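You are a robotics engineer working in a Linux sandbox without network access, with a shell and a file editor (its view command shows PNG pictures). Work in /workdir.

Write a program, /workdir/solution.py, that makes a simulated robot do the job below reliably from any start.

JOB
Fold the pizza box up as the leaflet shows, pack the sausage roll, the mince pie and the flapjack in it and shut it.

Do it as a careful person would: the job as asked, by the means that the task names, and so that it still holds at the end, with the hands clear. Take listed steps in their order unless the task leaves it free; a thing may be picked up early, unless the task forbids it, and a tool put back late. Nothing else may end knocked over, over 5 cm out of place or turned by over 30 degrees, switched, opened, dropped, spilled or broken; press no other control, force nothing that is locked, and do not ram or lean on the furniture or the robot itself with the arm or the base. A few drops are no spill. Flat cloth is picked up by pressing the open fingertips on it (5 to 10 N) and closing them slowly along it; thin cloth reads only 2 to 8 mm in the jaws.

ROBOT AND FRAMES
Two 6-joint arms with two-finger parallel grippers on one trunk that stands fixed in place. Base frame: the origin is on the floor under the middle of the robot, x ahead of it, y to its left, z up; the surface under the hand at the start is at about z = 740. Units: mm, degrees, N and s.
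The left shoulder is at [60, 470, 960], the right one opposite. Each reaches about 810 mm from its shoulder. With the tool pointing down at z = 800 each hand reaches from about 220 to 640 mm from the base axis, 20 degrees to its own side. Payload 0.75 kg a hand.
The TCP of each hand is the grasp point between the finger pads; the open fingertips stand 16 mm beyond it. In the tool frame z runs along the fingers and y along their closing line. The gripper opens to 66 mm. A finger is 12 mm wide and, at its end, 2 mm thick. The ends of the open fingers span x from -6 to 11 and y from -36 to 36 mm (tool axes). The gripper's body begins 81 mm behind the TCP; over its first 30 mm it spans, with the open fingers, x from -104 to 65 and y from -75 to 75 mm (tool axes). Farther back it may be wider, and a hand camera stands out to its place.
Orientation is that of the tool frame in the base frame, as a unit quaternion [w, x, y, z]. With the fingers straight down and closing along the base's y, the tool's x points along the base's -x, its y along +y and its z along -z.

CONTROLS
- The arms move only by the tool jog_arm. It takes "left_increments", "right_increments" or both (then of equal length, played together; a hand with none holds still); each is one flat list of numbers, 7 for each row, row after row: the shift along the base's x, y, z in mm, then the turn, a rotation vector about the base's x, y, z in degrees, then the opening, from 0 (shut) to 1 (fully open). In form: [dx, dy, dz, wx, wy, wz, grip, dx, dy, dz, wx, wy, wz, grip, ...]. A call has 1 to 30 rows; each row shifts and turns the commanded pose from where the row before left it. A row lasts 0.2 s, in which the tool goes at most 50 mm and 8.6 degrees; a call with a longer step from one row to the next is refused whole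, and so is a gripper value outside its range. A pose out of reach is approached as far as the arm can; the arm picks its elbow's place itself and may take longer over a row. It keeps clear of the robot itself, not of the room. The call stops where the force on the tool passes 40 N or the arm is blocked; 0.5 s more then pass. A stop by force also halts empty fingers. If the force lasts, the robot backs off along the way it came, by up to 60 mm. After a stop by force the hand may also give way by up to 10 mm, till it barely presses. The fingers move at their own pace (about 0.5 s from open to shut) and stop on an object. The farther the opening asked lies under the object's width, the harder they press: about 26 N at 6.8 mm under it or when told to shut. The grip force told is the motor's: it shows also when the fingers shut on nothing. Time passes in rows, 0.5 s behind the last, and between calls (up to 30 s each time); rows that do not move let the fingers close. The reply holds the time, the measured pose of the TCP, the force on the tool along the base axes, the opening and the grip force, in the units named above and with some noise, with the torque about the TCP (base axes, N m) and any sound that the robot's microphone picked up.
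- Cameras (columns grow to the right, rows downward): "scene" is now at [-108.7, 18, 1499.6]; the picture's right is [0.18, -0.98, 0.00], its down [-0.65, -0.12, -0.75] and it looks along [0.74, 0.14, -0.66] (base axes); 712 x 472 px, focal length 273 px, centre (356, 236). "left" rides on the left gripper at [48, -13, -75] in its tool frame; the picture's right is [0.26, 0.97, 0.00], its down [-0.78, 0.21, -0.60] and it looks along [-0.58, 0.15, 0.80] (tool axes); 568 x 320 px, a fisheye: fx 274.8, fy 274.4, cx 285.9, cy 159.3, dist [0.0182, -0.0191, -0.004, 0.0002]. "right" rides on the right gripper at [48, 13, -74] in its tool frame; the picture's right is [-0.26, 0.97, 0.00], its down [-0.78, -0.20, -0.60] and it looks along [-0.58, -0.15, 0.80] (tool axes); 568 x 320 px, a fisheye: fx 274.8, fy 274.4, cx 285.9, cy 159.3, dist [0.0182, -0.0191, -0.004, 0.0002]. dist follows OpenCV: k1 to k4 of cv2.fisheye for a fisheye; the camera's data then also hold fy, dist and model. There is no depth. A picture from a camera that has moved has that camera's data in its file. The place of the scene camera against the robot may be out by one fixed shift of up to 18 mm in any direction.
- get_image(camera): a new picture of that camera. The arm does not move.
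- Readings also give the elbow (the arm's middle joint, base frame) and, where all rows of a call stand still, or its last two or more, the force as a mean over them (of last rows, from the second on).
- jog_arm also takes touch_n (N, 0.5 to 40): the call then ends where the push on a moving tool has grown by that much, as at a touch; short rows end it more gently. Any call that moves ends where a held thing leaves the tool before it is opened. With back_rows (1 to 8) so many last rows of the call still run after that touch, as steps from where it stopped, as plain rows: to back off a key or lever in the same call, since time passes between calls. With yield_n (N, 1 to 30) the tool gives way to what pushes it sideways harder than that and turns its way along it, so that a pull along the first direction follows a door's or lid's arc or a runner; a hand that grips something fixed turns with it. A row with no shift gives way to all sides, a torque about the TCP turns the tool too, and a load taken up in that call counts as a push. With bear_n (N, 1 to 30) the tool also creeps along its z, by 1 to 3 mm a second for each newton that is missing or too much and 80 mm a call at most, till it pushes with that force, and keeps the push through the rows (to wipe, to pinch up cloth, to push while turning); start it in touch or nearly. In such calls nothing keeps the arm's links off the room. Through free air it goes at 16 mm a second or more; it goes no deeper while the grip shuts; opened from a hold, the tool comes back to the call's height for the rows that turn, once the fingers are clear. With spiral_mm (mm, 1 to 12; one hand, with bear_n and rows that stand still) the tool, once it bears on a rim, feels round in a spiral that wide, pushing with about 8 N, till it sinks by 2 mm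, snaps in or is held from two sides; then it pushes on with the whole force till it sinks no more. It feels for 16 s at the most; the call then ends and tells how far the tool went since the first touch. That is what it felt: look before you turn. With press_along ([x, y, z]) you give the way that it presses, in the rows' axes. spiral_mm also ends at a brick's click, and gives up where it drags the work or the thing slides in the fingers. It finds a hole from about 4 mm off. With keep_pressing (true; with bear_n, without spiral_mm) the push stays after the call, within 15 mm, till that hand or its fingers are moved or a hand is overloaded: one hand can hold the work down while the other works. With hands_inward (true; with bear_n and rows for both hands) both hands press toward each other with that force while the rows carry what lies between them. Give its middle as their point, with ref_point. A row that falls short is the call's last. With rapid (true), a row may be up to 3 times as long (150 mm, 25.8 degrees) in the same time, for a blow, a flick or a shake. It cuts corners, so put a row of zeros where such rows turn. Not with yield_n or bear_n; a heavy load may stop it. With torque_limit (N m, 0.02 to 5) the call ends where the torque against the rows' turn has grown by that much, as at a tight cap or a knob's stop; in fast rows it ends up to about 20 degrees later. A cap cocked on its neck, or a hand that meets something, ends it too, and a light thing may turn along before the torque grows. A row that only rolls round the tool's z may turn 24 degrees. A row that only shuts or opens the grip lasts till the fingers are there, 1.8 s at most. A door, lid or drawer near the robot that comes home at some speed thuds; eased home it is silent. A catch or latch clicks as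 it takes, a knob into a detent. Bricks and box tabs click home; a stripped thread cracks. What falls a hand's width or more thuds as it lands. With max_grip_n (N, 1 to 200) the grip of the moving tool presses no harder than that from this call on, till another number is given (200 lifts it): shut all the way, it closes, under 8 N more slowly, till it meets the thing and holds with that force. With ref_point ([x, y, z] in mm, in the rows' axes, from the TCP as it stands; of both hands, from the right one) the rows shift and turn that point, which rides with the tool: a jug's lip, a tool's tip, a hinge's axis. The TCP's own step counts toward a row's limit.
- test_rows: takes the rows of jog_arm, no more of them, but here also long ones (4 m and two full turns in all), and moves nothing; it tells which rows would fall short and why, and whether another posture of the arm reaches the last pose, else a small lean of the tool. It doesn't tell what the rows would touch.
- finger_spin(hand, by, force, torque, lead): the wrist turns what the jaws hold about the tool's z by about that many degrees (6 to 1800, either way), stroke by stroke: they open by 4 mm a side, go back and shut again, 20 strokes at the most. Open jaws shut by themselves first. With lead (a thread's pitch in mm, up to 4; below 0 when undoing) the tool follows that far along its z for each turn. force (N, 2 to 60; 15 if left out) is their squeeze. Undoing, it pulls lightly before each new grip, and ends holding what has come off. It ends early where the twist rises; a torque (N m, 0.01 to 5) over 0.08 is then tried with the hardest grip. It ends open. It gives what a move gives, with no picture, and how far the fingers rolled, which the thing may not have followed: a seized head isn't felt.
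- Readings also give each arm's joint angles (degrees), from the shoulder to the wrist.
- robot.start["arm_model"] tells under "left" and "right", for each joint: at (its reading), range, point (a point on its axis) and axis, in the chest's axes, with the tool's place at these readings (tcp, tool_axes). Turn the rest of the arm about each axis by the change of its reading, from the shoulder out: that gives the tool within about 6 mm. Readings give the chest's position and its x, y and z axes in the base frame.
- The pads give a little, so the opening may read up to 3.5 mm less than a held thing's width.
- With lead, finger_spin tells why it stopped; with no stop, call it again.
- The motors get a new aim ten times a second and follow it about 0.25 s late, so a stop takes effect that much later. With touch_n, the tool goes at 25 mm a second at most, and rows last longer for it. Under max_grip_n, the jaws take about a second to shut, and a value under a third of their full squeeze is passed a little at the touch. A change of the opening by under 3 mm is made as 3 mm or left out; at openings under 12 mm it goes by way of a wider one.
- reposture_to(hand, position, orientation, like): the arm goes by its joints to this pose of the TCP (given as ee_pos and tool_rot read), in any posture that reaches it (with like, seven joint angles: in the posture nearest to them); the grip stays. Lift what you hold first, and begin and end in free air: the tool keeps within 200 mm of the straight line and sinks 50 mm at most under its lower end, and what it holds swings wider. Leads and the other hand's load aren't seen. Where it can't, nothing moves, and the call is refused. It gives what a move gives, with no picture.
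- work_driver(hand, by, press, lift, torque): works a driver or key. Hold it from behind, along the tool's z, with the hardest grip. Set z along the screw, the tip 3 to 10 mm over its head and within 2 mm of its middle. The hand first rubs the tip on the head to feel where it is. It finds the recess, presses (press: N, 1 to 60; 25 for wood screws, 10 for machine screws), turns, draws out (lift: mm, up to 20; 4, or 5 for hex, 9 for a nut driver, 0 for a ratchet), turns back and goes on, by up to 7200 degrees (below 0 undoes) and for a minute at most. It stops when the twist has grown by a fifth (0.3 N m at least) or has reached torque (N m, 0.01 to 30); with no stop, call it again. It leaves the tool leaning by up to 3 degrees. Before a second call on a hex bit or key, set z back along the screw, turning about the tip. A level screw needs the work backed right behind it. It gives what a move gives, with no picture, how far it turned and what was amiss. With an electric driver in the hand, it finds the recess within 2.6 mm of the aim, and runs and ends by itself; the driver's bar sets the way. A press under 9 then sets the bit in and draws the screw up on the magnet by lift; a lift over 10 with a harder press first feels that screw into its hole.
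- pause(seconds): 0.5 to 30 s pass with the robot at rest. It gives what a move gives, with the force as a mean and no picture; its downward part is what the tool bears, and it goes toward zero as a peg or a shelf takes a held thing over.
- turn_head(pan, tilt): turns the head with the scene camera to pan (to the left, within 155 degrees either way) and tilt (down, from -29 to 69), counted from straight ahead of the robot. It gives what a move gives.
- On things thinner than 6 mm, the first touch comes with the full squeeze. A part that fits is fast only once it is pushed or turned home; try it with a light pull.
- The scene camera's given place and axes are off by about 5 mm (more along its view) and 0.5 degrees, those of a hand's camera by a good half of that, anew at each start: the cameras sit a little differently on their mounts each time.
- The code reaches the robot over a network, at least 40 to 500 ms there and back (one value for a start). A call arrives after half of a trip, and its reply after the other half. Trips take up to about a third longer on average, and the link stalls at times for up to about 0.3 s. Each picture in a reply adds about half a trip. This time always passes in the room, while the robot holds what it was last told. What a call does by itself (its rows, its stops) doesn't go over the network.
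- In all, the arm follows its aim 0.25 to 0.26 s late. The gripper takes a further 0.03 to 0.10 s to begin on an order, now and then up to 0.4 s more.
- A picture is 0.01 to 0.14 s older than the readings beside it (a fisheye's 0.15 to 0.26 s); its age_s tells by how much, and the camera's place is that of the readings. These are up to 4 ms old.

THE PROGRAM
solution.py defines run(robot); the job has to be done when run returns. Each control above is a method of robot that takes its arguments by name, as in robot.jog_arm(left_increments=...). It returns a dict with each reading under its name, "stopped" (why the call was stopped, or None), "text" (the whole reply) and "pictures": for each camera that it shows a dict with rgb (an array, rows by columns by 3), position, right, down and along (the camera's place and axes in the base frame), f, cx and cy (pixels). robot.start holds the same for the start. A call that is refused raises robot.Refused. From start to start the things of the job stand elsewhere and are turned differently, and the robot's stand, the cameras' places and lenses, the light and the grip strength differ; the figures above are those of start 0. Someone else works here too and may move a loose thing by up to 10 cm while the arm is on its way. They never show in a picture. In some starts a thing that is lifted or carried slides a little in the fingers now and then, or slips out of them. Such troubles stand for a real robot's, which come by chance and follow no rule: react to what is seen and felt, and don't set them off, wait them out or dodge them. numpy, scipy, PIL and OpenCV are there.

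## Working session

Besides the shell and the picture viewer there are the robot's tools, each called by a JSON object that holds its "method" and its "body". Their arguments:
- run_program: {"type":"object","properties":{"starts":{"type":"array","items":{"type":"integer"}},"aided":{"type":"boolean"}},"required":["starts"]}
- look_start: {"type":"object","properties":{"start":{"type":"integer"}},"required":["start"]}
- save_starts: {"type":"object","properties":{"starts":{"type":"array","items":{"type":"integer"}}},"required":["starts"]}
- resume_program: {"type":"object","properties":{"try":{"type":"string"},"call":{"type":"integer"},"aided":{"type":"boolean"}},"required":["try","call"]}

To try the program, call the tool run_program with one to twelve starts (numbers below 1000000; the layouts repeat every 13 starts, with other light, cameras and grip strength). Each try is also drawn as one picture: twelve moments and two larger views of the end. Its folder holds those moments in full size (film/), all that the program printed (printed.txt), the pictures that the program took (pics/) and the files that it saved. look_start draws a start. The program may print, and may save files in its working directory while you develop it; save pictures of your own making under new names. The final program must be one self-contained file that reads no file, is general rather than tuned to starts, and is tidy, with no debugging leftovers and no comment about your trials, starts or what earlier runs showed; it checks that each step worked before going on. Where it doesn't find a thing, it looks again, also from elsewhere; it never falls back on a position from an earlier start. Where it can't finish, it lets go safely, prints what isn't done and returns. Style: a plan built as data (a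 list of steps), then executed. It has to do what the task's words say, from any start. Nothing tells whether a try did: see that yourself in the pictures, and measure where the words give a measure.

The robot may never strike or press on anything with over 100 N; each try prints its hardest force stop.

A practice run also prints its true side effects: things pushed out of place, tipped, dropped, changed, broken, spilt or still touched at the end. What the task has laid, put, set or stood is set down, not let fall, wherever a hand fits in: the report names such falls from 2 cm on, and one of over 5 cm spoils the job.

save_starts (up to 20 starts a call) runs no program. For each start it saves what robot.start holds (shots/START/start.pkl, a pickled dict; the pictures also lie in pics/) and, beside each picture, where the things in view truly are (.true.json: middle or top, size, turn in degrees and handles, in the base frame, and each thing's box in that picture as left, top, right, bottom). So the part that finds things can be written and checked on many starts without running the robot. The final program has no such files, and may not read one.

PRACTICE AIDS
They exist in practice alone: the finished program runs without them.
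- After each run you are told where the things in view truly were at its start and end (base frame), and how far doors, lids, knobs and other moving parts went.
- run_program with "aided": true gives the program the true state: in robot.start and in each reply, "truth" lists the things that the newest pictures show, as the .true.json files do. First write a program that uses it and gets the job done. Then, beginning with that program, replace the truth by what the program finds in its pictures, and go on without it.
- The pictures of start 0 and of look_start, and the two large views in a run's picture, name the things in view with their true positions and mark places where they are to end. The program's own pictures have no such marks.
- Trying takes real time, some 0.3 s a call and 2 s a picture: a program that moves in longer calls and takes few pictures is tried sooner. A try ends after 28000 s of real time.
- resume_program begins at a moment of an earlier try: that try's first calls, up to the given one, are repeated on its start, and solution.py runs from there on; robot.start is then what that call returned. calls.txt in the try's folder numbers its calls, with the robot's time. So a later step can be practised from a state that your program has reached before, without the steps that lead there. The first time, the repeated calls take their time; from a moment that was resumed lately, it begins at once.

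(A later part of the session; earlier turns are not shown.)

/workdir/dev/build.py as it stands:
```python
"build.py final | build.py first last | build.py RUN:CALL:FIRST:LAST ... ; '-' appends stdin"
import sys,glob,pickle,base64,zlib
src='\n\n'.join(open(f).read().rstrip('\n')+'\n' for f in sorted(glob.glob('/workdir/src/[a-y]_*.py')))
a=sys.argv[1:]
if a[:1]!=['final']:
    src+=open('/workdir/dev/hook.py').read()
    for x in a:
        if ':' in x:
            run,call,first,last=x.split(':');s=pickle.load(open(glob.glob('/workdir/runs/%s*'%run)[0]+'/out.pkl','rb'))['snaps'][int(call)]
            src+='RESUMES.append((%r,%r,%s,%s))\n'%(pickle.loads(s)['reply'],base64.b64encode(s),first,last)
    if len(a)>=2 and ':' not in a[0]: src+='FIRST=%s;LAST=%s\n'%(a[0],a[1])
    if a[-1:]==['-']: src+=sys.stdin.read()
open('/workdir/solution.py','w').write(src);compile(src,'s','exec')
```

```bash
cd /workdir && python dev/build.py 0 None && cat dev/hook.py | head -120 && cat dev/s.sh && nproc
```

```text
# ======== dev only
import pickle,sys,io,base64,copy,traceback
np.set_printoptions(precision=1,suppress=True,linewidth=200)
TN={'front':'front wall','top':'wall top','inner':'inner wall','back':'back wall','lid':'lid','flap':'lid flap','near side':'right side','far side':'left side','near front ear':'right front ear','far front ear':'left front ear','near back ear':'right back ear','far back ear':'left back ear','near wing':'right lid wing','far wing':'left lid wing'}
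AB={n:''.join(w[0] for w in n.split()) if ' ' in n else n[:2] for n in TN}
class D: n=0;truth={};log=[];looks=[];snaps={};moves=[];pics=[];fresh=set();prev={};heard=''
def L(*a): D.log.append(' '.join(str(x) for x in a))
def tnow(n): return D.truth.get('pizza box '+TN[n],{}).get('now')
def tang(all=False):
    out=[]
    for n in TN:
        v=tnow(n)
        if v is not None and D.truth['pizza box '+TN[n]]['t']==D.tn and (abs(v-D.prev.get(n,0))>=2.5 or all and abs(v)>=2): out.append('%s=%.0f'%(AB[n],v));D.prev[n]=v
    return ' '.join(out)
def tbox():
    b=D.truth.get('pizza box')
    if not b: return vec(0,0,0,0)
    y=wrap(b['yaw']-180)
    for k in('front wall','back wall'):
        t=D.truth.get('pizza box '+k)
        if t and t['t']==b['t']: y+=wrap(np.degrees(np.arctan2(t['axis'][1],t['axis'][0]))-y,180)/2;break
    return vec(*b['centre'][:2],y,b.get('tilt',0))
D.tn=0;D.b0=vec(0,0,0,0);D.shift=None
_call,_move,_look,_update,_pic=Rig.call,Rig.move,Rig.look,Belief.update,Rig.picture
def where():
    f=sys._getframe(2);names=[]
    while f and f.f_code.co_name not in('carry_out','run','exp'):
        if f.f_code.co_name not in('move_','look_','call_','update_','<lambda>'): names.append(f.f_code.co_name)
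        f=f.f_back
    return '<'.join(n[:9] for n in names[:2])
def call_(s,c,**k):
    D.n+=1
    try: r=_call(s,c,**k)
    except Trouble as e: L('#%d REFUSED'%D.n,c,e);raise
    if 'truth' in r:
        D.tn=D.n
        for t in r['truth']: D.truth[t['name']]=dict(t,t=D.n)
    ex=[l for l in r['text'].split('\n') if l.strip() and not l.startswith(('t:','left_','right_','chest','head pan','left joints allow','right joints allow','stops so far','taken'))]
    if ex: L('  #%d'%D.n,' / '.join(ex)[:220])
    if c in('jog_arm','reposture_to','pause'): D.moves.append(dict(n=D.n,c=c,**{h:dict(q=read_joints(r,h),qa=a.joints.copy(),way=a.way.copy(),cmd=a.commanded,push=a.push,F=r[h+'_force']) for h,a in s.arms.items()}))
    if c=='pause' and k['seconds']>5: L('#%d held'%D.n,tang())
    return r
def move_(s,step=30,grip=None,carrying=False,**p):
    try: _move(s,step,grip,carrying,**p)
    finally:
        w=where();B=s.belief.box_frame()[1];d=tbox()-D.b0;a=tang()
        if not w.startswith(('travel','lift')):
          for h in p:
            t=s.pose(h)[0];arm=s.arms[h];i=lambda v:','.join('%.0f'%x for x in v)
            L('#%d'%D.n,w,h[0],'(%s) e(%s) F(%s) w%.1f'%(i(t),i(t-s.local(arm.tip,arm.R)[0]),i(B.T@vec(*s.reply[h+'_force'])),s.width(h)),'b(%s)'%i(d) if np.abs(d).max()>2.5 else '',a);a=''
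        elif a: L('#%d'%D.n,w,a)
def pic_(s,cam,card_only=True):
    p=_pic(s,cam,card_only);p.reply={k:v for k,v in s.reply.items() if k not in('pictures','truth','text')};p.n=D.n
    import cv2
    p.rec=dict(cam=cam,n=D.n,data={k:v for k,v in p.data.items() if k!='rgb'},png=cv2.imencode('.png',np.ascontiguousarray(p.data['rgb']))[1],reply=p.reply,state=s.belief.state.copy(),truth={k:v for k,v in D.truth.items() if v['t']==D.n});D.pics.append(p.rec);return p
def update_(s,pics,g):
    if not pics: return False
    pre=(s.state.copy(),s.covariance.copy());D.fits=[]
    ok=_update(s,pics,g);f=max(D.fits,key=lambda f:f.score)
    fresh={n:tnow(n) for n in TN if tnow(n) is not None and D.truth['pizza box '+TN[n]]['t']>=pics[0].n};tb=tbox();D.b0=tb
    D.looks.append(dict(n=D.n,pics=[p.n for p in pics],pre=pre,guesses=g,post=(f.state.copy(),f.covariance.copy()),ok=ok,truth=fresh,box=tb,where=where()))
    est=dict(zip(CREASES,f.state[BENDS]));d=f.state[:3]-tb[:3]
    L('#%d LOOK'%D.n,where(),'ok' if ok else 'BAD','%.0f%%/%.0f%%/%d'%(f.share*100,f.worst*100,f.count),f.state[:3].round(),'d',d,' '.join('%s=%.0f/%s'%(AB[n],v,'%.0f'%fresh[n] if n in fresh else '~%.0f'%(tnow(n) or 0)) for n,v in est.items() if n in g or abs(v-fresh.get(n,v))>5))
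    return ok
_fe=fit_edges;D.fits=[]
def fit_edges(*a): f=_fe(*a);D.fits.append(f);return f
_inspect=inspect
def inspect(rig,bake,place,*a):
    D.fits=[];r=_inspect(rig,bake,place,*a);f=D.fits[0];t=D.truth.get(bake.name);off=rig.belief['box'][:2]-tbox()[:2]
    L('#%d INSPECT'%D.n,bake.name,'ok' if r is not None else 'BAD',' '.join('%.0f%%:%.0f'%(f.share*100,f.score) for f in D.fits),f.state.round(),'from',(f.state-place).round(),'err',None if not t else vec(*(f.state[:2]-off-t['centre'][:2]),f.state[2]-t['foot_top_z'][0],wrap(f.state[3]-t['yaw'],180)),'tilt',t and t.get('tilt'));return r
Rig.call,Rig.move,Belief.update,Rig.picture=call_,move_,update_,pic_
def snap(rig):
    D.snaps[D.n]=pickle.dumps(dict(state=rig.belief.state,cov=rig.belief.covariance,arms={h:{k:v for k,v in a.__dict__.items() if k!='belief'} for h,a in rig.arms.items()},extra={k:v for k,v in rig.__dict__.items() if k not in('robot','reply','belief','arms')},reply={k:v for k,v in rig.reply.items() if k not in('pictures','truth')},n=D.n,truth=D.truth))
def restore(rig,b):
    d=pickle.loads(base64.b64decode(b));rig.belief.state,rig.belief.covariance=d['state'],d['cov'];rig.__dict__.update(d['extra']);rig.packed=set(rig.packed);rig.reply=d['reply'];D.n=d['n'];D.truth=d['truth'];D.b0=tbox()
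    for h,a in rig.arms.items(): a.__dict__.update(d['arms'][h])
_carry=carry_out
def carry_out(rig,step):
    n0=D.n;cnt=[0];act=step.act
    def counted(*a): cnt[0]+=1;return act(*a)
    L('== #%d %s t=%s'%(D.n,step.name,rig.reply.get('t')));snap(rig);step=copy.copy(step);step.act=counted
    ok=_carry(rig,step);D.sum.append('%s%s'%(cnt[0],'' if ok else 'X'));return ok
_run=run;D.sum=[];_print=print
def print(*a): L('PRINT',*a)
RESUME=None;FIRST=0;LAST=None;RESUMES=[]
_init=Rig.__init__
def init_(s,robot):
    if RESUME: robot.start=dict(pickle.loads(base64.b64decode(RESUME))['reply'],**{k:v for k,v in robot.start.items() if k!='text'})
    _init(s,robot);D.rig=s
    if RESUME: restore(s,RESUME)
Rig.__init__=init_
def run(robot):
    global PLAN,RESUME,FIRST,LAST
    if RESUMES:
        key=lambda r:np.r_[r['left_ee_pos'],r['right_ee_pos'],r['t']]
        _,RESUME,FIRST,LAST=min(RESUMES,key=lambda r:np.abs(key(r[0])-key(robot.start)).sum())
    PLAN=PLAN[FIRST:LAST]
    try:
        if 'exp' in globals(): exp(Rig(robot))
        else: _run(robot)
    except Exception: L(traceback.format_exc());_print('CRASH',traceback.format_exc()[-300:])
    finally:
        L('== #%d end t=%s'%(D.n,D.rig.reply.get('t')),tang(True));snap(D.rig);_print(' '.join(D.sum))
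        open('log.txt','w').write('\n'.join(D.log)+'\n');pickle.dump(dict(looks=D.looks,snaps=D.snaps,moves=D.moves,pics=D.pics),open('out.pkl','wb'))
#!/bin/bash
# s.sh RUN_START [from-step-regex [to-step-regex]]
f=$(ls -d /workdir/runs/$1* | head -1)/log.txt
if [ -z "$2" ]; then grep -E "^==|LOOK|PRINT|INSPECT|stopped|Trace|Error" $f | cut -c1-150; else sed -n "/^== .*$2/,/^== .*${3:-end}/p" $f | cut -c1-170; fi
2
```

{"method": "run_program", "body": {"starts": [12,5,9,2,4,6,0,25], "aided": true}}

```text
start 12: the program ran to its end; ended at 1278 s after 610 calls; force stops 0; side effects: none; picture: runs/065_start12/film.png
truly, at the start (base frame, mm): pizza box middle [407.0, -197.0, 742.0], turned 128.0 degrees; sausage roll middle [546.0, 7.0, 759.0], turned -20.0 degrees; pizza box inside top [405.0, -198.0, 743.0], turned 128.0 degrees; mince pie middle [581.0, 84.0, 759.0], turned -24.0 degrees; flapjack middle [616.0, 162.0, 757.0], turned -29.0 degrees; pizza box right side middle [343.0, -114.0, 742.0], turned to -0.0 degrees (shut 90.0, open 0.0); slate board middle [581.0, 84.0, 744.0], turned -24.0 degrees; pizza box right back ear middle [257.0, -181.0, 742.0], turned to -0.0 degrees (shut 90.0, open 0.0); pizza box right front ear middle [431.0, -46.0, 742.0], turned to -0.0 degrees (shut 90.0, open 0.0); pizza box back wall middle [320.0, -263.0, 742.0], turned to -0.0 degrees (shut 90.0, open 0.0); pizza box front wall middle [493.0, -130.0, 742.0], turned to -0.0 degrees (shut 90.0, open 0.0); pizza box wall top middle [514.0, -114.0, 742.0], turned to 0.0 degrees (shut 90.0, open 0.0); pizza box right lid wing middle [178.0, -254.0, 741.0], turned to 0.0 degrees (shut 90.0, open 0.0); pizza box left side middle [470.0,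 -279.0, 742.0], turned to -0.0 degrees (shut 90.0, open 0.0); pizza box lid middle [238.0, -327.0, 741.0], turned to 0.0 degrees (shut 90.0, open 0.0); pizza box inner wall middle [534.0, -99.0, 742.0], turned to 0.0 degrees (shut 90.0, open 0.0)
truly, at the end (base frame, mm): pizza box middle [369.0, -56.0, 742.0], turned -177.0 degrees; sausage roll middle [545.0, 28.0, 759.0], turned -25.0 degrees; pizza box inside top [369.0, -57.0, 743.0], turned -177.0 degrees; mince pie middle [586.0, 103.0, 759.0], turned -29.0 degrees; flapjack middle [627.0, 177.0, 757.0], turned -34.0 degrees; pizza box inner wall middle [362.0, 105.0, 742.0], turned to 0.0 degrees (shut 90.0, open 0.0); pizza box left back ear middle [462.0, -160.0, 763.0], turned to -1.2 degrees (shut 90.0, open 0.0); pizza box wall top middle [363.0, 79.0, 742.0], turned to 0.3 degrees (shut 90.0, open 0.0); pizza box left front ear middle [451.0, 60.0, 763.0], turned to 1.3 degrees (shut 90.0, open 0.0); pizza box back wall middle [374.0, -165.0, 742.0], turned to 0.0 degrees (shut 90.0, open 0.0); pizza box lid middle [379.0, -269.0, 741.0], turned to -0.0 degrees (shut 90.0, open 0.0); pizza box right back ear middle [286.0, -168.0, 763.0], turned to -9.1 degrees (shut 90.0, open 0.0); pizza box front wall middle [364.0, 53.0, 742.0], turned to 0.0 degrees (shut 90.0, open 0.0); pizza box right front ear middle [276.0, 51.0, 763.0], turned to -9.1 degrees (shut 90.0, open 0.0); pizza box left lid wing middle [473.0, -267.0, 742.0], turned to 1.3 degrees (shut 90.0, open 0.0); pizza box right lid wing middle [285.0, -276.0, 742.0], turned to 0.1 degrees (shut 90.0, open 0.0)
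truly, parts that move: pizza box right side turns from 90 (shut) to 0 (open) degrees: -0 at the start, -0 to 144.5 on the way, 84 at the end; pizza box right back ear turns from 90 (shut) to 0 (open) degrees: -0 at the start, -24.5 to -0 on the way, -9.1 at the end; pizza box right front ear turns from 90 (shut) to 0 (open) degrees: -0 at the start, -24.5 to -0 on the way, -9.1 at the end; pizza box back wall turns from 90 (shut) to 0 (open) degrees: -0 at the start, -0 to 0.5 on the way, 0 at the end; pizza box front wall turns from 90 (shut) to 0 (open) degrees: -0 at the start, -0 to 1.5 on the way, 0 at the end; pizza box wall top turns from 90 (shut) to 0 (open) degrees: 0 at the start, 0 to 0.3 on the way, 0.3 at the end; pizza box right lid wing turns from 90 (shut) to 0 (open) degrees: 0 at the start, 0 to 0.2 on the way, 0.1 at the end; pizza box left side turns from 90 (shut) to 0 (open) degrees: -0 at the start, -0 to 134.8 on the way, 74.7 at the end
1 1 1 1 2 1 1 4X

start 5: the program ran to its end; ended at 747 s after 344 calls; force stops 3, the hardest at 43 N; side effects: none; picture: runs/065_start5/film.png
truly, at the start (base frame, mm): pizza box middle [440.0, 51.0, 742.0], turned -172.0 degrees; sausage roll middle [279.0, 337.0, 759.0], turned -79.0 degrees; pizza box inside top [441.0, 49.0, 743.0], turned -172.0 degrees; mince pie middle [364.0, 348.0, 759.0], turned -83.0 degrees; flapjack middle [448.0, 358.0, 757.0], turned -88.0 degrees; slate board middle [364.0, 348.0, 744.0], turned -83.0 degrees; pizza box right side middle [337.0, 35.0, 742.0], turned to -0.0 degrees (shut 90.0, open 0.0); pizza box right back ear middle [353.0, -72.0, 742.0], turned to -0.0 degrees (shut 90.0, open 0.0); pizza box inner wall middle [417.0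, 210.0, 742.0], turned to 0.0 degrees (shut 90.0, open 0.0); pizza box right front ear middle [321.0, 146.0, 742.0], turned to -0.0 degrees (shut 90.0, open 0.0); pizza box wall top middle [421.0, 184.0, 742.0], turned to 0.0 degrees (shut 90.0, open 0.0); pizza box front wall middle [424.0, 159.0, 742.0], turned to -0.0 degrees (shut 90.0, open 0.0); pizza box back wall middle [456.0, -57.0, 742.0], turned to -0.0 degrees (shut 90.0, open 0.0); pizza box right lid wing middle [379.0, -177.0, 741.0], turned to 0.0 degrees (shut 90.0, open 0.0); pizza box left front ear middle [527.0, 176.0, 742.0], turned to -0.0 degrees (shut 90.0, open 0.0); pizza box lid middle [472.0, -160.0, 741.0], turned to 0.0 degrees (shut 90.0, open 0.0)
truly, at the end (base frame, mm): pizza box middle [379.0, -50.0, 742.0], turned 179.0 degrees; sausage roll middle [279.0, 337.0, 759.0], turned -79.0 degrees; pizza box inside top [379.0, -52.0, 743.0], turned 179.0 degrees; mince pie middle [364.0, 348.0, 759.0], turned -83.0 degrees; flapjack middle [448.0, 358.0, 757.0], turned -88.0 degrees; pizza box inner wall middle [380.0, 47.0, 795.0], turned to 64.0 degrees (shut 90.0, open 0.0); pizza box wall top middle [381.0, 65.0, 780.0], turned to 33.7 degrees (shut 90.0, open 0.0); pizza box left back ear middle [465.0, -160.0, 763.0], turned to -0.9 degrees (shut 90.0, open 0.0); pizza box front wall middle [380.0, 51.0, 759.0], turned to 50.8 degrees (shut 90.0, open 0.0); pizza box left front ear middle [440.0, 37.0, 770.0], turned to 81.1 degrees (shut 90.0, open 0.0); pizza box lid middle [377.0, -263.0, 742.0], turned to -0.0 degrees (shut 90.0, open 0.0); pizza box back wall middle [378.0, -159.0, 742.0], turned to 0.0 degrees (shut 90.0, open 0.0); pizza box right back ear middle [291.0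, -158.0, 763.0], turned to -3.8 degrees (shut 90.0, open 0.0); pizza box right front ear middle [323.0, 36.0, 769.0], turned to 85.2 degrees (shut 90.0, open 0.0); pizza box left lid wing middle [471.0, -267.0, 742.0], turned to 1.3 degrees (shut 90.0, open 0.0); pizza box right lid wing middle [283.0, -265.0, 742.0], turned to 0.1 degrees (shut 90.0, open 0.0)
truly, parts that move: pizza box right side turns from 90 (shut) to 0 (open) degrees: -0 at the start, -0 to 141 on the way, 79.3 at the end; pizza box right back ear turns from 90 (shut) to 0 (open) degrees: -0 at the start, -12.2 to -0 on the way, -3.8 at the end; pizza box inner wall turns from 90 (shut) to 0 (open) degrees: 0 at the start, 0 to 121.1 on the way, 64 at the end; pizza box right front ear turns from 90 (shut) to 0 (open) degrees: -0 at the start, -12.3 to 143.9 on the way, 85.2 at the end; pizza box wall top turns from 90 (shut) to 0 (open) degrees: 0 at the start, 0 to 60.5 on the way, 33.7 at the end; pizza box front wall turns from 90 (shut) to 0 (open) degrees: -0 at the start, -0 to 94.6 on the way, 50.8 at the end; pizza box back wall turns from 90 (shut) to 0 (open) degrees: -0 at the start, -1.7 to 0.5 on the way, 0 at the end; pizza box right lid wing turns from 90 (shut) to 0 (open) degrees: 0 at the start, 0 to 0.1 on the way, 0.1 at the end
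1 1 1 1 1 1 1 1 1 1 1 2 4X

start 9: the program ran to its end; ended at 700 s after 322 calls; force stops 5, the hardest at 40 N; side effects: none; picture: runs/065_start9/film.png
truly, at the start (base frame, mm): pizza box middle [412.0, -22.0, 742.0], turned 172.0 degrees; sausage roll middle [339.0, 256.0, 759.0], turned -85.0 degrees; pizza box inside top [412.0, -24.0, 743.0], turned 172.0 degrees; mince pie middle [424.0, 258.0, 759.0], turned -89.0 degrees; flapjack middle [509.0, 260.0, 757.0], turned -94.0 degrees; pizza box right side middle [309.0, -8.0, 742.0], turned to -0.0 degrees (shut 90.0, open 0.0); pizza box right back ear middle [295.0, -115.0, 742.0], turned to -0.0 degrees (shut 90.0, open 0.0); pizza box back wall middle [397.0, -130.0, 742.0], turned to -0.0 degrees (shut 90.0, open 0.0); pizza box right front ear middle [325.0, 103.0, 742.0], turned to -0.0 degrees (shut 90.0, open 0.0); pizza box right lid wing middle [289.0, -223.0, 741.0], turned to 0.0 degrees (shut 90.0, open 0.0); pizza box front wall middle [427.0, 86.0, 742.0], turned to -0.0 degrees (shut 90.0, open 0.0); pizza box lid middle [383.0, -233.0, 741.0], turned to 0.0 degrees (shut 90.0, open 0.0); pizza box wall top middle [431.0, 112.0, 742.0], turned to 0.0 degrees (shut 90.0, open 0.0); pizza box left side middle [516.0, -36.0, 742.0], turned to -0.0 degrees (shut 90.0, open 0.0); pizza box inner wall middle [435.0, 137.0, 742.0], turned to 0.0 degrees (shut 90.0, open 0.0); pizza box left back ear middle [500.0, -144.0, 742.0], turned to -0.0 degrees (shut 90.0, open 0.0)
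truly, at the end (base frame, mm): pizza box middle [372.0, -59.0, 742.0], turned 179.0 degrees; sausage roll middle [339.0, 256.0, 759.0], turned -85.0 degrees; pizza box inside top [372.0, -60.0, 743.0], turned 179.0 degrees; mince pie middle [424.0, 258.0, 759.0], turned -89.0 degrees; flapjack middle [509.0, 260.0, 757.0], turned -94.0 degrees; pizza box inner wall middle [374.0, 38.0, 795.0], turned to 61.1 degrees (shut 90.0, open 0.0); pizza box wall top middle [374.0, 57.0, 780.0], turned to 36.4 degrees (shut 90.0, open 0.0); pizza box left back ear middle [459.0, -169.0, 763.0], turned to -1.1 degrees (shut 90.0, open 0.0); pizza box front wall middle [374.0, 42.0, 759.0], turned to 50.7 degrees (shut 90.0, open 0.0); pizza box back wall middle [371.0, -168.0, 742.0], turned to -0.0 degrees (shut 90.0, open 0.0); pizza box right back ear middle [283.0, -166.0, 763.0], turned to -5.1 degrees (shut 90.0, open 0.0); pizza box lid middle [369.0, -272.0, 741.0], turned to -0.0 degrees (shut 90.0, open 0.0); pizza box left front ear middle [434.0, 28.0, 770.0], turned to 80.3 degrees (shut 90.0, open 0.0); pizza box right front ear middle [316.0, 26.0, 769.0], turned to 87.8 degrees (shut 90.0, open 0.0); pizza box left lid wing middle [464.0, -276.0, 742.0], turned to 1.4 degrees (shut 90.0, open 0.0); pizza box right lid wing middle [275.0, -274.0, 742.0], turned to 0.0 degrees (shut 90.0, open 0.0)
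truly, parts that move: pizza box right side turns from 90 (shut) to 0 (open) degrees: -0 at the start, -0 to 141.7 on the way, 80.2 at the end; pizza box right back ear turns from 90 (shut) to 0 (open) degrees: -0 at the start, -15.3 to -0 on the way, -5.1 at the end; pizza box back wall turns from 90 (shut) to 0 (open) degrees: -0 at the start, -1.7 to 0.1 on the way, -0 at the end; pizza box right front ear turns from 90 (shut) to 0 (open) degrees: -0 at the start, -15.3 to 147 on the way, 87.8 at the end; pizza box right lid wing turns from 90 (shut) to 0 (open) degrees: 0 at the start, 0 to 0 on the way, 0 at the end; pizza box front wall turns from 90 (shut) to 0 (open) degrees: -0 at the start, -0 to 94 on the way, 50.7 at the end; pizza box lid turns from 90 (shut) to 0 (open) degrees: 0 at the start, -0.1 to 0.1 on the way, -0 at the end; pizza box wall top turns from 90 (shut) to 0 (open) degrees: 0 at the start, 0 to 66.2 on the way, 36.4 at the end
1 1 1 1 1 1 1 1 1 1 1 1 4X

start 2: the program ran to its end; ended at 798 s after 394 calls; force stops 3, the hardest at 42 N; side effects: none; picture: runs/065_start2/film.png
truly, at the start (base frame, mm): pizza box middle [429.0, -110.0, 742.0], turned -159.0 degrees; sausage roll middle [474.0, 226.0, 759.0], turned -10.0 degrees; pizza box inside top [430.0, -112.0, 743.0], turned -159.0 degrees; mince pie middle [495.0, 308.0, 759.0], turned -14.0 degrees; flapjack middle [516.0, 391.0, 757.0], turned -19.0 degrees; slate board middle [495.0, 308.0, 744.0], turned -14.0 degrees; pizza box right front ear middle [292.0, -42.0, 742.0], turned to 0.0 degrees (shut 90.0, open 0.0); pizza box front wall middle [391.0, -8.0, 742.0], turned to -0.0 degrees (shut 90.0, open 0.0); pizza box wall top middle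 [381.0, 16.0, 742.0], turned to 0.0 degrees (shut 90.0, open 0.0); pizza box right side middle [331.0, -147.0, 742.0], turned to -0.0 degrees (shut 90.0, open 0.0); pizza box inner wall middle [373.0, 40.0, 742.0], turned to 0.0 degrees (shut 90.0, open 0.0); pizza box left front ear middle [487.0, 31.0, 742.0], turned to 0.0 degrees (shut 90.0, open 0.0); pizza box left side middle [526.0, -74.0, 742.0], turned to -0.0 degrees (shut 90.0, open 0.0); pizza box right back ear middle [370.0, -248.0, 742.0], turned to -0.0 degrees (shut 90.0, open 0.0); pizza box back wall middle [467.0, -212.0, 742.0], turned to -0.0 degrees (shut 90.0, open 0.0); pizza box left back ear middle [564.0, -175.0, 742.0], turned to -0.0 degrees (shut 90.0, open 0.0)
truly, at the end (base frame, mm): pizza box middle [394.0, -53.0, 742.0], turned 179.0 degrees; sausage roll middle [474.0, 226.0, 759.0], turned -10.0 degrees; pizza box inside top [394.0, -54.0, 743.0], turned 179.0 degrees; mince pie middle [495.0, 308.0, 759.0], turned -14.0 degrees; flapjack middle [516.0, 391.0, 757.0], turned -19.0 degrees; pizza box inner wall middle [395.0, 43.0, 794.0], turned to 63.0 degrees (shut 90.0, open 0.0); pizza box wall top middle [395.0, 62.0, 780.0], turned to 37.3 degrees (shut 90.0, open 0.0); pizza box left back ear middle [478.0, -162.0, 764.0], turned to -0.6 degrees (shut 90.0, open 0.0); pizza box front wall middle [395.0, 48.0, 759.0], turned to 51.0 degrees (shut 90.0, open 0.0); pizza box right back ear middle [306.0, -160.0, 763.0], turned to -1.3 degrees (shut 90.0, open 0.0); pizza box lid middle [391.0, -266.0, 741.0], turned to -0.0 degrees (shut 90.0, open 0.0); pizza box back wall middle [392.0, -162.0, 741.0], turned to -0.0 degrees (shut 90.0, open 0.0); pizza box left front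 ear middle [452.0, 34.0, 769.0], turned to 82.3 degrees (shut 90.0, open 0.0); pizza box right front ear middle [337.0, 33.0, 769.0], turned to 87.6 degrees (shut 90.0, open 0.0); pizza box left lid wing middle [485.0, -270.0, 742.0], turned to 1.3 degrees (shut 90.0, open 0.0); pizza box right lid wing middle [296.0, -268.0, 742.0], turned to 0.0 degrees (shut 90.0, open 0.0)
truly, parts that move: pizza box right front ear turns from 90 (shut) to 0 (open) degrees: 0 at the start, -9.8 to 146.7 on the way, 87.6 at the end; pizza box front wall turns from 90 (shut) to 0 (open) degrees: -0 at the start, -0 to 93.8 on the way, 51 at the end; pizza box wall top turns from 90 (shut) to 0 (open) degrees: 0 at the start, 0 to 67.1 on the way, 37.3 at the end; pizza box right side turns from 90 (shut) to 0 (open) degrees: -0 at the start, -0 to 138.5 on the way, 79.8 at the end; pizza box inner wall turns from 90 (shut) to 0 (open) degrees: 0 at the start, 0 to 119.4 on the way, 63 at the end; pizza box left front ear turns from 90 (shut) to 0 (open) degrees: 0 at the start, -0.7 to 138.2 on the way, 82.3 at the end; pizza box left side turns from 90 (shut) to 0 (open) degrees: -0 at the start, -0 to 134.5 on the way, 80 at the end; pizza box right back ear turns from 90 (shut) to 0 (open) degrees: -0 at the start, -9.8 to 0.1 on the way, -1.3 at the end
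1 1 1 2 1 1 1 1 1 1 1 1 4X

start 4: the program ran to its end; ended at 1119 s after 503 calls; force stops 2, the hardest at 46 N; side effects: none; picture: runs/065_start4/film.png
truly, at the start (base frame, mm): pizza box middle [397.0, -62.0, 742.0], turned 180.0 degrees; sausage roll middle [317.0, 378.0, 759.0], turned -167.0 degrees; pizza box inside top [397.0, -63.0, 743.0], turned 180.0 degrees; mince pie middle [330.0, 294.0, 759.0], turned -171.0 degrees; flapjack middle [343.0, 210.0, 757.0], turned -176.0 degrees; pizza box right front ear middle [294.0, 51.0, 742.0], turned to 0.0 degrees (shut 90.0, open 0.0); pizza box right side middle [293.0, -61.0, 742.0], turned to -0.0 degrees (shut 90.0, open 0.0); pizza box front wall middle [398.0, 48.0, 742.0], turned to -0.0 degrees (shut 90.0, open 0.0); pizza box wall top middle [398.0, 74.0, 742.0], turned to 0.0 degrees (shut 90.0, open 0.0); pizza box inner wall middle [398.0, 99.0, 742.0], turned to 0.0 degrees (shut 90.0, open 0.0); slate board middle [330.0, 294.0, 744.0], turned -171.0 degrees; pizza box right back ear middle [293.0, -170.0, 742.0], turned to -0.0 degrees (shut 90.0, open 0.0); pizza box back wall middle [397.0, -171.0, 742.0], turned to -0.0 degrees (shut 90.0, open 0.0); pizza box left front ear middle [502.0, 49.0, 742.0], turned to 0.0 degrees (shut 90.0, open 0.0); pizza box left side middle [501.0, -62.0, 742.0], turned to -0.0 degrees (shut 90.0, open 0.0); pizza box left back ear middle [501.0, -171.0, 742.0], turned to -0.0 degrees (shut 90.0, open 0.0)
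truly, at the end (base frame, mm): pizza box wall top middle [391.0, 62.0, 787.0], turned to 74.1 degrees (shut 90.0, open 0.0); pizza box front wall middle [392.0, 65.0, 764.0], turned to 89.6 degrees (shut 90.0, open 0.0); pizza box inner wall middle [390.0, 59.0, 766.0], turned to 104.6 degrees (shut 90.0, open 0.0); slate board middle [330.0, 294.0, 744.0], turned -171.0 degrees; pizza box back wall middle [350.0, -103.0, 764.0], turned to 90.6 degrees (shut 90.0, open 0.0); pizza box lid middle [370.0, -23.0, 783.0], turned to 92.0 degrees (shut 90.0, open 0.0); pizza box right side middle [292.0, 1.0, 764.0], turned to 90.0 degrees (shut 90.0, open 0.0); pizza box right lid wing middle [295.0, -2.0, 765.0], turned to 87.6 degrees (shut 90.0, open 0.0); pizza box left side middle [450.0, -38.0, 764.0], turned to 89.6 degrees (shut 90.0, open 0.0)
truly, parts that move: pizza box right front ear turns from 90 (shut) to 0 (open) degrees: 0 at the start, -10.8 to 147.9 on the way, 89.6 at the end; pizza box right side turns from 90 (shut) to 0 (open) degrees: -0 at the start, -0 to 139.4 on the way, 90 at the end; pizza box front wall turns from 90 (shut) to 0 (open) degrees: -0 at the start, -0 to 94.9 on the way, 89.6 at the end; pizza box wall top turns from 90 (shut) to 0 (open) degrees: 0 at the start, 0 to 89.3 on the way, 74.1 at the end; pizza box inner wall turns from 90 (shut) to 0 (open) degrees: 0 at the start, 0 to 110.5 on the way, 104.6 at the end; pizza box right back ear turns from 90 (shut) to 0 (open) degrees: -0 at the start, -10.8 to 172 on the way, 102.9 at the end; pizza box back wall turns from 90 (shut) to 0 (open) degrees: -0 at the start, -1.5 to 90.7 on the way, 90.6 at the end; pizza box left front ear turns from 90 (shut) to 0 (open) degrees: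 0 at the start, -2.1 to 133.2 on the way, 89.6 at the end
1 1 1 1 1 1 1 1 1 1 1 1 2 1 1 1 1 1 1 1 1 1 1 1 1

start 6: the program ran to its end; ended at 744 s after 361 calls; force stops 3, the hardest at 43 N; side effects: none; picture: runs/065_start6/film.png
truly, at the start (base frame, mm): pizza box middle [453.0, -45.0, 742.0], turned -166.0 degrees; sausage roll middle [341.0, 336.0, 759.0], turned -112.0 degrees; pizza box inside top [453.0, -47.0, 743.0], turned -166.0 degrees; mince pie middle [417.0, 298.0, 759.0], turned -116.0 degrees; flapjack middle [493.0, 260.0, 757.0], turned -121.0 degrees; slate board middle [417.0, 298.0, 744.0], turned -116.0 degrees; pizza box right side middle [352.0, -70.0, 742.0], turned to -0.0 degrees (shut 90.0, open 0.0); pizza box right front ear middle [326.0, 39.0, 742.0], turned to 0.0 degrees (shut 90.0, open 0.0); pizza box inner wall middle [415.0, 111.0, 742.0], turned to 0.0 degrees (shut 90.0, open 0.0); pizza box right back ear middle [377.0, -175.0, 742.0], turned to -0.0 degrees (shut 90.0, open 0.0); pizza box wall top middle [421.0, 86.0, 742.0], turned to 0.0 degrees (shut 90.0, open 0.0); pizza box front wall middle [427.0, 61.0, 742.0], turned to -0.0 degrees (shut 90.0, open 0.0); pizza box left front ear middle [528.0, 88.0, 742.0], turned to 0.0 degrees (shut 90.0, open 0.0); pizza box back wall middle [479.0, -151.0, 742.0], turned to -0.0 degrees (shut 90.0, open 0.0); pizza box left side middle [554.0, -21.0, 742.0], turned to -0.0 degrees (shut 90.0, open 0.0); pizza box right lid wing middle [412.0, -278.0, 741.0], turned to 0.0 degrees (shut 90.0, open 0.0)
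truly, at the end (base frame, mm): pizza box middle [375.0, -58.0, 742.0], turned 180.0 degrees; sausage roll middle [341.0, 336.0, 759.0], turned -112.0 degrees; pizza box inside top [375.0, -60.0, 743.0], turned 180.0 degrees; mince pie middle [417.0, 298.0, 759.0], turned -116.0 degrees; flapjack middle [493.0, 260.0, 757.0], turned -121.0 degrees; pizza box inner wall middle [375.0, 38.0, 794.0], turned to 66.0 degrees (shut 90.0, open 0.0); pizza box wall top middle [375.0, 57.0, 780.0], turned to 33.7 degrees (shut 90.0, open 0.0); pizza box front wall middle [375.0, 43.0, 759.0], turned to 51.2 degrees (shut 90.0, open 0.0); pizza box left back ear middle [461.0, -167.0, 763.0], turned to -1.3 degrees (shut 90.0, open 0.0); pizza box lid middle [374.0, -271.0, 741.0], turned to -0.0 degrees (shut 90.0, open 0.0); pizza box right back ear middle [289.0, -166.0, 763.0], turned to -1.3 degrees (shut 90.0, open 0.0); pizza box left front ear middle [434.0, 30.0, 769.0], turned to 80.3 degrees (shut 90.0, open 0.0); pizza box back wall middle [375.0, -167.0, 741.0], turned to -0.0 degrees (shut 90.0, open 0.0); pizza box right front ear middle [318.0, 27.0, 769.0], turned to 87.4 degrees (shut 90.0, open 0.0); pizza box left lid wing middle [469.0, -274.0, 742.0], turned to 1.3 degrees (shut 90.0, open 0.0); pizza box right lid wing middle [280.0, -274.0, 742.0], turned to 0.1 degrees (shut 90.0, open 0.0)
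truly, parts that move: pizza box right side turns from 90 (shut) to 0 (open) degrees: -0 at the start, -0 to 139.4 on the way, 79.8 at the end; pizza box right front ear turns from 90 (shut) to 0 (open) degrees: 0 at the start, -10.6 to 146.2 on the way, 87.4 at the end; pizza box inner wall turns from 90 (shut) to 0 (open) degrees: 0 at the start, 0 to 120.7 on the way, 66 at the end; pizza box right back ear turns from 90 (shut) to 0 (open) degrees: -0 at the start, -10.6 to -0 on the way, -1.3 at the end; pizza box wall top turns from 90 (shut) to 0 (open) degrees: 0 at the start, 0 to 60.4 on the way, 33.7 at the end; pizza box front wall turns from 90 (shut) to 0 (open) degrees: -0 at the start, -0 to 93.8 on the way, 51.2 at the end; pizza box left front ear turns from 90 (shut) to 0 (open) degrees: 0 at the start, -2.1 to 134.9 on the way, 80.3 at the end; pizza box back wall turns from 90 (shut) to 0 (open) degrees: -0 at the start, -1.6 to 2.7 on the way, -0 at the end
1 1 1 1 1 1 1 1 1 1 1 1 4X

start 0: the program ran to its end; ended at 1513 s after 571 calls; force stops 0; side effects: none; picture: runs/065_start0/film.png
truly, at the start (base frame, mm): pizza box middle [434.0, -53.0, 742.0], turned 168.0 degrees; sausage roll middle [470.0, 212.0, 759.0], turned -8.0 degrees; pizza box inside top [434.0, -55.0, 743.0], turned 168.0 degrees; mince pie middle [487.0, 295.0, 759.0], turned -12.0 degrees; flapjack middle [505.0, 378.0, 757.0], turned -17.0 degrees; slate board middle [487.0, 295.0, 744.0], turned -12.0 degrees; pizza box right side middle [332.0, -31.0, 742.0], turned to -0.0 degrees (shut 90.0, open 0.0); pizza box right back ear middle [310.0, -137.0, 742.0], turned to -0.0 degrees (shut 90.0, open 0.0); pizza box back wall middle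 [411.0, -160.0, 742.0], turned to -0.0 degrees (shut 90.0, open 0.0); pizza box right front ear middle [356.0, 78.0, 742.0], turned to -0.0 degrees (shut 90.0, open 0.0); pizza box right lid wing middle [296.0, -244.0, 741.0], turned to 0.0 degrees (shut 90.0, open 0.0); pizza box front wall middle [458.0, 54.0, 742.0], turned to -0.0 degrees (shut 90.0, open 0.0); pizza box inner wall middle [469.0, 104.0, 742.0], turned to 0.0 degrees (shut 90.0, open 0.0); pizza box lid middle [389.0, -261.0, 741.0], turned to 0.0 degrees (shut 90.0, open 0.0); pizza box left side middle [536.0, -75.0, 742.0], turned to -0.0 degrees (shut 90.0, open 0.0); pizza box left back ear middle [513.0, -181.0, 742.0], turned to -0.0 degrees (shut 90.0, open 0.0)
truly, at the end (base frame, mm): pizza box inside top [374.0, -14.0, 743.0], turned 166.0 degrees; pizza box wall top middle [394.0, 69.0, 787.0], turned to 81.2 degrees (shut 90.0, open 0.0); pizza box front wall middle [394.0, 72.0, 764.0], turned to 89.4 degrees (shut 90.0, open 0.0); pizza box inner wall middle [393.0, 65.0, 765.0], turned to 97.7 degrees (shut 90.0, open 0.0); slate board middle [487.0, 295.0, 744.0], turned -12.0 degrees; pizza box back wall middle [354.0, -97.0, 764.0], turned to 90.9 degrees (shut 90.0, open 0.0); pizza box lid middle [373.0, -17.0, 783.0], turned to 91.8 degrees (shut 90.0, open 0.0); pizza box right lid wing middle [298.0, 3.0, 765.0], turned to 87.6 degrees (shut 90.0, open 0.0); pizza box right side middle [295.0, 6.0, 764.0], turned to 89.9 degrees (shut 90.0, open 0.0); pizza box left side middle [453.0, -32.0, 764.0], turned to 89.8 degrees (shut 90.0, open 0.0)
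truly, parts that move: pizza box right side turns from 90 (shut) to 0 (open) degrees: -0 at the start, -0 to 146.2 on the way, 89.9 at the end; pizza box right back ear turns from 90 (shut) to 0 (open) degrees: -0 at the start, -32 to 171.1 on the way, 102 at the end; pizza box back wall turns from 90 (shut) to 0 (open) degrees: -0 at the start, -1.7 to 91 on the way, 90.9 at the end; pizza box right front ear turns from 90 (shut) to 0 (open) degrees: -0 at the start, -32.1 to 150.9 on the way, 89.6 at the end; pizza box right lid wing turns from 90 (shut) to 0 (open) degrees: 0 at the start, 0 to 87.6 on the way, 87.6 at the end; pizza box front wall turns from 90 (shut) to 0 (open) degrees: -0 at the start, -0 to 91.5 on the way, 89.4 at the end; pizza box inner wall turns from 90 (shut) to 0 (open) degrees: 0 at the start, 0 to 107.7 on the way, 97.7 at the end; pizza box lid turns from 90 (shut) to 0 (open) degrees: 0 at the start, -2.6 to 91.8 on the way, 91.8 at the end
1 1 1 1 2 1 2 1 1 1 1 1 1 1 1 1 1 1 1 1 1 1 1 1 1

start 25: the program ran to its end; ended at 688 s after 334 calls; force stops 1, the hardest at 40 N; side effects: none; picture: runs/065_start25/film.png
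truly, at the start (base frame, mm): pizza box middle [407.0, -197.0, 742.0], turned 128.0 degrees; sausage roll middle [546.0, 7.0, 759.0], turned -20.0 degrees; pizza box inside top [405.0, -198.0, 743.0], turned 128.0 degrees; mince pie middle [581.0, 84.0, 759.0], turned -24.0 degrees; flapjack middle [616.0, 162.0, 757.0], turned -29.0 degrees; pizza box right side middle [343.0, -114.0, 742.0], turned to -0.0 degrees (shut 90.0, open 0.0); pizza box right back ear middle [257.0, -181.0, 742.0], turned to -0.0 degrees (shut 90.0, open 0.0); pizza box back wall middle [320.0, -263.0, 742.0], turned to -0.0 degrees (shut 90.0, open 0.0); pizza box right front ear middle [431.0, -46.0, 742.0], turned to -0.0 degrees (shut 90.0, open 0.0); pizza box right lid wing middle [178.0, -254.0, 741.0], turned to 0.0 degrees (shut 90.0, open 0.0); pizza box front wall middle [493.0, -130.0, 742.0], turned to -0.0 degrees (shut 90.0, open 0.0); pizza box lid middle [238.0, -327.0, 741.0], turned to 0.0 degrees (shut 90.0, open 0.0); pizza box left side middle [470.0, -279.0, 742.0], turned to -0.0 degrees (shut 90.0, open 0.0); pizza box left back ear middle [384.0, -345.0, 742.0], turned to -0.0 degrees (shut 90.0, open 0.0); pizza box wall top middle [514.0, -114.0, 742.0], turned to 0.0 degrees (shut 90.0, open 0.0); pizza box inner wall middle [534.0, -99.0, 742.0], turned to 0.0 degrees (shut 90.0, open 0.0)
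truly, at the end (base frame, mm): pizza box middle [370.0, -56.0, 742.0], turned -177.0 degrees; sausage roll middle [546.0, 33.0, 759.0], turned -26.0 degrees; pizza box inside top [370.0, -57.0, 743.0], turned -177.0 degrees; mince pie middle [588.0, 107.0, 759.0], turned -30.0 degrees; flapjack middle [631.0, 180.0, 757.0], turned -35.0 degrees; pizza box inner wall middle [362.0, 105.0, 742.0], turned to 0.0 degrees (shut 90.0, open 0.0); pizza box left back ear middle [462.0, -160.0, 763.0], turned to -1.1 degrees (shut 90.0, open 0.0); pizza box wall top middle [363.0, 79.0, 742.0], turned to 0.2 degrees (shut 90.0, open 0.0); pizza box left front ear middle [450.0, 60.0, 764.0], turned to 1.3 degrees (shut 90.0, open 0.0); pizza box back wall middle [375.0, -165.0, 741.0], turned to -0.0 degrees (shut 90.0, open 0.0); pizza box lid middle [380.0, -269.0, 741.0], turned to -0.0 degrees (shut 90.0, open 0.0); pizza box right back ear middle [288.0, -168.0, 763.0], turned to -3.5 degrees (shut 90.0, open 0.0); pizza box front wall middle [365.0, 54.0, 742.0], turned to 0.1 degrees (shut 90.0, open 0.0); pizza box right front ear middle [277.0, 52.0, 763.0], turned to -3.4 degrees (shut 90.0, open 0.0); pizza box left lid wing middle [475.0, -267.0, 742.0], turned to 1.3 degrees (shut 90.0, open 0.0); pizza box right lid wing middle [286.0, -276.0, 742.0], turned to 0.1 degrees (shut 90.0, open 0.0)
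truly, parts that move: pizza box right side turns from 90 (shut) to 0 (open) degrees: -0 at the start, -0 to 141.4 on the way, 78.9 at the end; pizza box right back ear turns from 90 (shut) to 0 (open) degrees: -0 at the start, -12.2 to 0.1 on the way, -3.5 at the end; pizza box back wall turns from 90 (shut) to 0 (open) degrees: -0 at the start, -0.1 to 0.5 on the way, -0 at the end; pizza box right front ear turns from 90 (shut) to 0 (open) degrees: -0 at the start, -12.3 to -0 on the way, -3.4 at the end; pizza box right lid wing turns from 90 (shut) to 0 (open) degrees: 0 at the start, 0 to 0.1 on the way, 0.1 at the end; pizza box front wall turns from 90 (shut) to 0 (open) degrees: -0 at the start, -0 to 1.4 on the way, 0.1 at the end; pizza box lid turns from 90 (shut) to 0 (open) degrees: 0 at the start, -0.2 to 0 on the way, -0 at the end; pizza box left side turns from 90 (shut) to 0 (open) degrees: -0 at the start, -0 to 136.3 on the way, 76.7 at the end
1 1 1 1 1 1 2 4X
```

```bash
cd /workdir && dev/s.sh 065_start6 "fold the near side" "crease the wall" | grep -E "^==|LOOK|held|PRINT"; dev/s.sh 065_start6 "crease the wall" | head -70
```

```text
== #92 fold the near side t=117.2
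#100 held ns=135 nfe=-2 nbe=-2
#101 held 
#110 LOOK look<look ok 81%/74%/1015 [400. -58.   3.] d [4.  1.2 0.2] ns=75/~80 nfe=-1/-1 nbe=0/-1
== #110 start the far side's crease t=204.7
#127 LOOK look<bring ok 79%/71%/998 [379. -55.   0.] d [3.2 1.2 0.4] 
#144 LOOK look<look ok 78%/66%/986 [379. -57.   1.] d [ 3.7  1.5 -0. ] fs=12/~12
== #144 fold the far side t=256.4
#152 held fs=130
#153 held 
#162 LOOK look<look ok 80%/77%/1148 [377. -59.  -1.] d [ 3.9  0.9 -0. ] fs=80/~78 ffe=-3/-1 fbe=-2/-1
== #162 fold the near front ear in t=344.6
#169 held 
#179 LOOK look<look ok 80%/78%/1162 [377. -58.  -1.] d [ 3.9  1.5 -0. ] ns=78/~80 nfe=88/87
== #179 fold the far front ear in t=405.2
#186 held ffe=135
#196 LOOK look<look ok 80%/79%/1197 [378. -58.  -1.] d [3.8 1.  0.2] fs=80/~78 ffe=75/76
== #196 start the front wall's crease t=465.6
#213 LOOK look<look ok 80%/79%/1199 [378. -59.  -1.] d [3.9 1.  0. ] fr=10/9
== #213 fold the front wall up t=492.3
#227 LOOK look<look ok 78%/74%/1276 [378. -60.  -1.] d [3.8 1.1 0. ] fr=45/43
== #227 crease the wall top t=516.1
== #227 crease the wall top t=516.1
#230 land<press_bas r (-1,-31,3) e(-1,-1,-3) F(-6,-7,22) w19.8  
#233 roll_leve<crease_in l (-0,78,50) e(-0,-2,3) F(-5,6,11) w47.1  fr=94 to=56 in=13 fs=79 nfe=112 ffe=112
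#234 crease_in<counted l (2,186,50) e(2,0,-1) F(6,-6,-6) w50.1  fr=50 to=26 in=2 nfe=87 ffe=80
#244 LOOK look<look ok 78%/75%/1334 [379. -60.  -1.] d [ 4.6  0.4 -0. ] fr=48/49 to=30/26 in=-2/2
== #244 roll the inner wall over the ears and lock it t=543.4
#247 land<press_bas r (-2,-30,3) e(-2,-0,-3) F(-3,-3,20) w19.8  
#250 roll_leve<lock_fron l (-4,79,49) e(-4,-4,1) F(-5,4,10) w47.4  fr=92 to=44 in=34 nfe=98 ffe=102
  #251 stopped in row 9 (left hand): the held thing left the tool; the commanded pose is now the measured one
#252 lock_fron<counted l (1,77,12) e(1,-0,0) F(-8,11,1) w25.5  fr=89 to=53 in=103 ns=87 fs=87 nfe=89 ffe=89
#253 lock_fron<counted l (0,83,15) e(0,-1,4) F(7,-14,-8) w8.4  to=59 in=121
#254 lock_fron<counted l (-1,85,10) e(-1,0,3) F(3,-5,19) w8.4  
#255 lock_fron<counted l (4,84,14) e(4,2,3) F(-6,10,-3) w13.2 b(4,1,-1,3) to=53 ba=3
#256 lock_fron<counted l (3,86,14) e(3,2,3) F(8,-12,-4) w8.4 b(4,1,-1,3) to=59
#257 lock_fron<counted l (-0,89,5) e(-0,4,-2) F(1,0,15) w8.4 b(2,3,0,0) ba=-0
#258 lock_fron<counted l (3,82,14) e(3,0,3) F(-5,9,-2) w14.4 b(4,0,0,3) to=52 ba=3
#259 lock_fron<counted l (1,85,14) e(1,1,3) F(9,-12,-8) w8.4 b(3,0,0,3) to=59
#260 lock_fron<counted l (-2,88,6) e(-2,3,-1) F(-0,-3,18) w8.4 b(1,3,0,0) ba=-0
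#261 lock_fron<counted l (4,83,15) e(4,1,4) F(-5,11,-3) w14.4 b(5,1,-1,3) to=52 ba=3
#262 lock_fron<counted l (3,85,13) e(3,1,2) F(9,-12,-8) w8.4 b(4,1,-0,2) to=59
#263 lock_fron<counted l (0,89,6) e(0,4,-1) F(4,-4,16) w8.4 b(2,4,0,0) ba=-0
#264 lock_fron<counted l (4,84,14) e(4,2,3) F(-1,4,-4) w14.7 b(5,2,-1,3) to=54 in=117 ba=3
#265 lock_fron<counted l (3,79,125) e(3,-6,15) F(1,-2,-5) w43.8 b(4,-15,-1,0) fr=51 to=33 in=71 ba=-0 ns=80 fs=78 ffe=80
#274 LOOK look<look ok 78%/75%/1346 [382. -74.  -2.] d [4.1 1.1 0.3] fr=46/51 to=82/33 in=23/71 ns=77/~80 nfe=89/87 fs=81/~78 ffe=72/80
#277 land<drag_blan l (-2,13,7) e(-2,-2,2) F(0,1,18) w20.1  
#280 land<drag_blan r (-1,-258,3) e(-1,-3,-2) F(2,1,9) w19.8  
#281 drag_blan<bring l (-3,39,7) e(-0,5,2) F(6,-11,6) w20.1 b(0,22,1,0) 
#281 drag_blan<bring r (-0,-233,3) e(-4,3,-2) F(-6,-5,6) w20.1 b(0,22,1,0) 
#291 LOOK look<bring ok 78%/75%/1230 [382. -51.  -1.] d [ 4.   1.3 -0.1] to=80/33 in=25/71 ffe=74/80
#294 land<press_bas r (-2,-30,3) e(-2,-0,-3) F(-1,-2,18) w19.8  
#297 roll_leve<lock_fron l (-2,75,64) e(-2,-9,14) F(-9,11,24) w46.2  fr=69 to=50 in=55 nfe=101 ffe=106
  #298 stopped in row 9 (left hand): the force on the tool passed its limit at 41 N (the readings are from after the stop) (hand on the other arm); the commanded pose is 
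#298 lock_fron<counted l (-1,62,54) e(-1,-15,42) F(-1,-0,4) w26.1  fr=91 to=48 ns=89 fs=91 nfe=117 ffe=101
PRINT roll the inner wall over the ears and lock it: stopped in row 9 (left hand): the force on the tool passed its limit at 41 N (the readings are from after the stop) (
#299 let_go l (4,58,143) e(6,-4,13) F(1,-2,-5) w46.5  fr=51 to=34 in=66 ns=80 fs=78 nfe=87 ffe=80
#300 let_go r (3,-27,138) e(5,3,8) F(0,0,-5) w39.6 b(5,0,-0,0) 
#308 LOOK look<look ok 78%/74%/1315 [387. -50.  -1.] d [4.3 1.8 0.2] fr=47/51 to=71/34 in=32/66 ns=77/~80 nfe=90/87 fs=81/~78 ffe=96/80
#311 land<press_bas r (-2,-32,3) e(-2,-2,-3) F(-3,-4,20) w19.5  
#314 roll_leve<lock_fron l (-2,78,64) e(-2,-6,14) F(-9,12,23) w45.9  fr=66 to=49 in=56 nfe=94 ffe=98
  #315 stopped in row 9 (left hand): the force on the tool passed its limit at 43 N (the readings are from after the stop); the commanded pose is now the measured one
#315 lock_fron<counted l (-1,61,55) e(-1,-16,43) F(0,-1,5) w26.4  fr=91 ns=91 fs=92 nfe=106 ffe=129
PRINT roll the inner wall over the ears and lock it: stopped in row 9 (left hand): the force on the tool passed its limit at 43 N (the readings are from after the stop); 
#316 let_go l (3,57,143) e(4,-4,13) F(3,-1,-5) w45.9  fr=51 to=34 in=66 ns=80 fs=78 nfe=85 ffe=80
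#317 let_go r (3,-30,137) e(2,3,7) F(-1,-1,-6) w39.3 b(3,-1,0,0) 
#325 LOOK look<look ok 79%/75%/1329 [390. -51.  -1.] d [4.2 2.2 0.1] fr=47/51 to=72/34 in=30/66 ns=77/~80 nfe=88/85 fs=81/~78 ffe=81/80
#328 land<drag_blan l (-2,13,7) e(-2,-2,2) F(1,-3,17) w20.1  
#331 land<drag_blan r (-2,-256,3) e(-2,-1,-2) F(3,1,8) w20.1  
#332 drag_blan<bring l (-19,8,7) e(-8,-3,2) F(9,-6,6) w20.1 b(-13,-5,1,0) 
#332 drag_blan<bring r (-11,-262,3) e(-5,-3,-2) F(8,4,3) w20.4 b(-13,-5,1,0) 
#342 LOOK look<bring ok 78%/73%/1318 [378. -56.  -0.] d [ 4.6  2.  -0.2] to=71/34 in=31/66
#345 land<press_bas r (0,-30,3) e(0,-0,-3) F(-2,-4,20) w20.1  
#348 roll_leve<lock_fron l (-3,73,65) e(-3,-11,15) F(-8,11,25) w45.9  fr=71 to=48 in=56 nfe=99 ffe=104
  #349 stopped in row 9 (left hand): the force on the tool passed its limit at 40 N (the readings are from after the stop) (hand on the other arm); the commanded pose is 
#349 lock_fron<counted l (-1,61,55) e(-1,-16,43) F(0,-1,4) w26.7  fr=91 ns=90 fs=91 nfe=120 ffe=97
PRINT roll the inner wall over the ears and lock it: stopped in row 9 (left hand): the force on the tool passed its limit at 40 N (the readings are from after the stop) (
#350 let_go l (3,54,142) e(5,-7,12) F(2,-2,-5) w46.8  fr=51 to=34 in=66 ns=80 fs=78 nfe=87 ffe=80
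#351 let_go r (-4,-39,92) e(-6,-8,-38) F(13,10,-34) w40.5  
#359 LOOK look<look ok 76%/73%/1294 [379. -56.  -0.] d [ 4.1  1.8 -0.2] fr=47/51 to=69/34 in=33/66 ns=76/~80 nfe=89/87 fs=81/~78 ffe=78/80
#360 let_go l (3,188,196) e(4,-2,15) F(1,-2,-5) w65.7  
#361 let_go r (4,-159,194) e(4,2,11) F(0,-0,-5) w66.0  
PRINT Not done: roll the inner wall over the ears and lock it; fold the near back ear in; fold the far back ear in; fold the back wall up; fold the far wing in; fold the 
== #361 end t=744.0 fr=51 to=34 in=66 nfe=87 ffe=80
```

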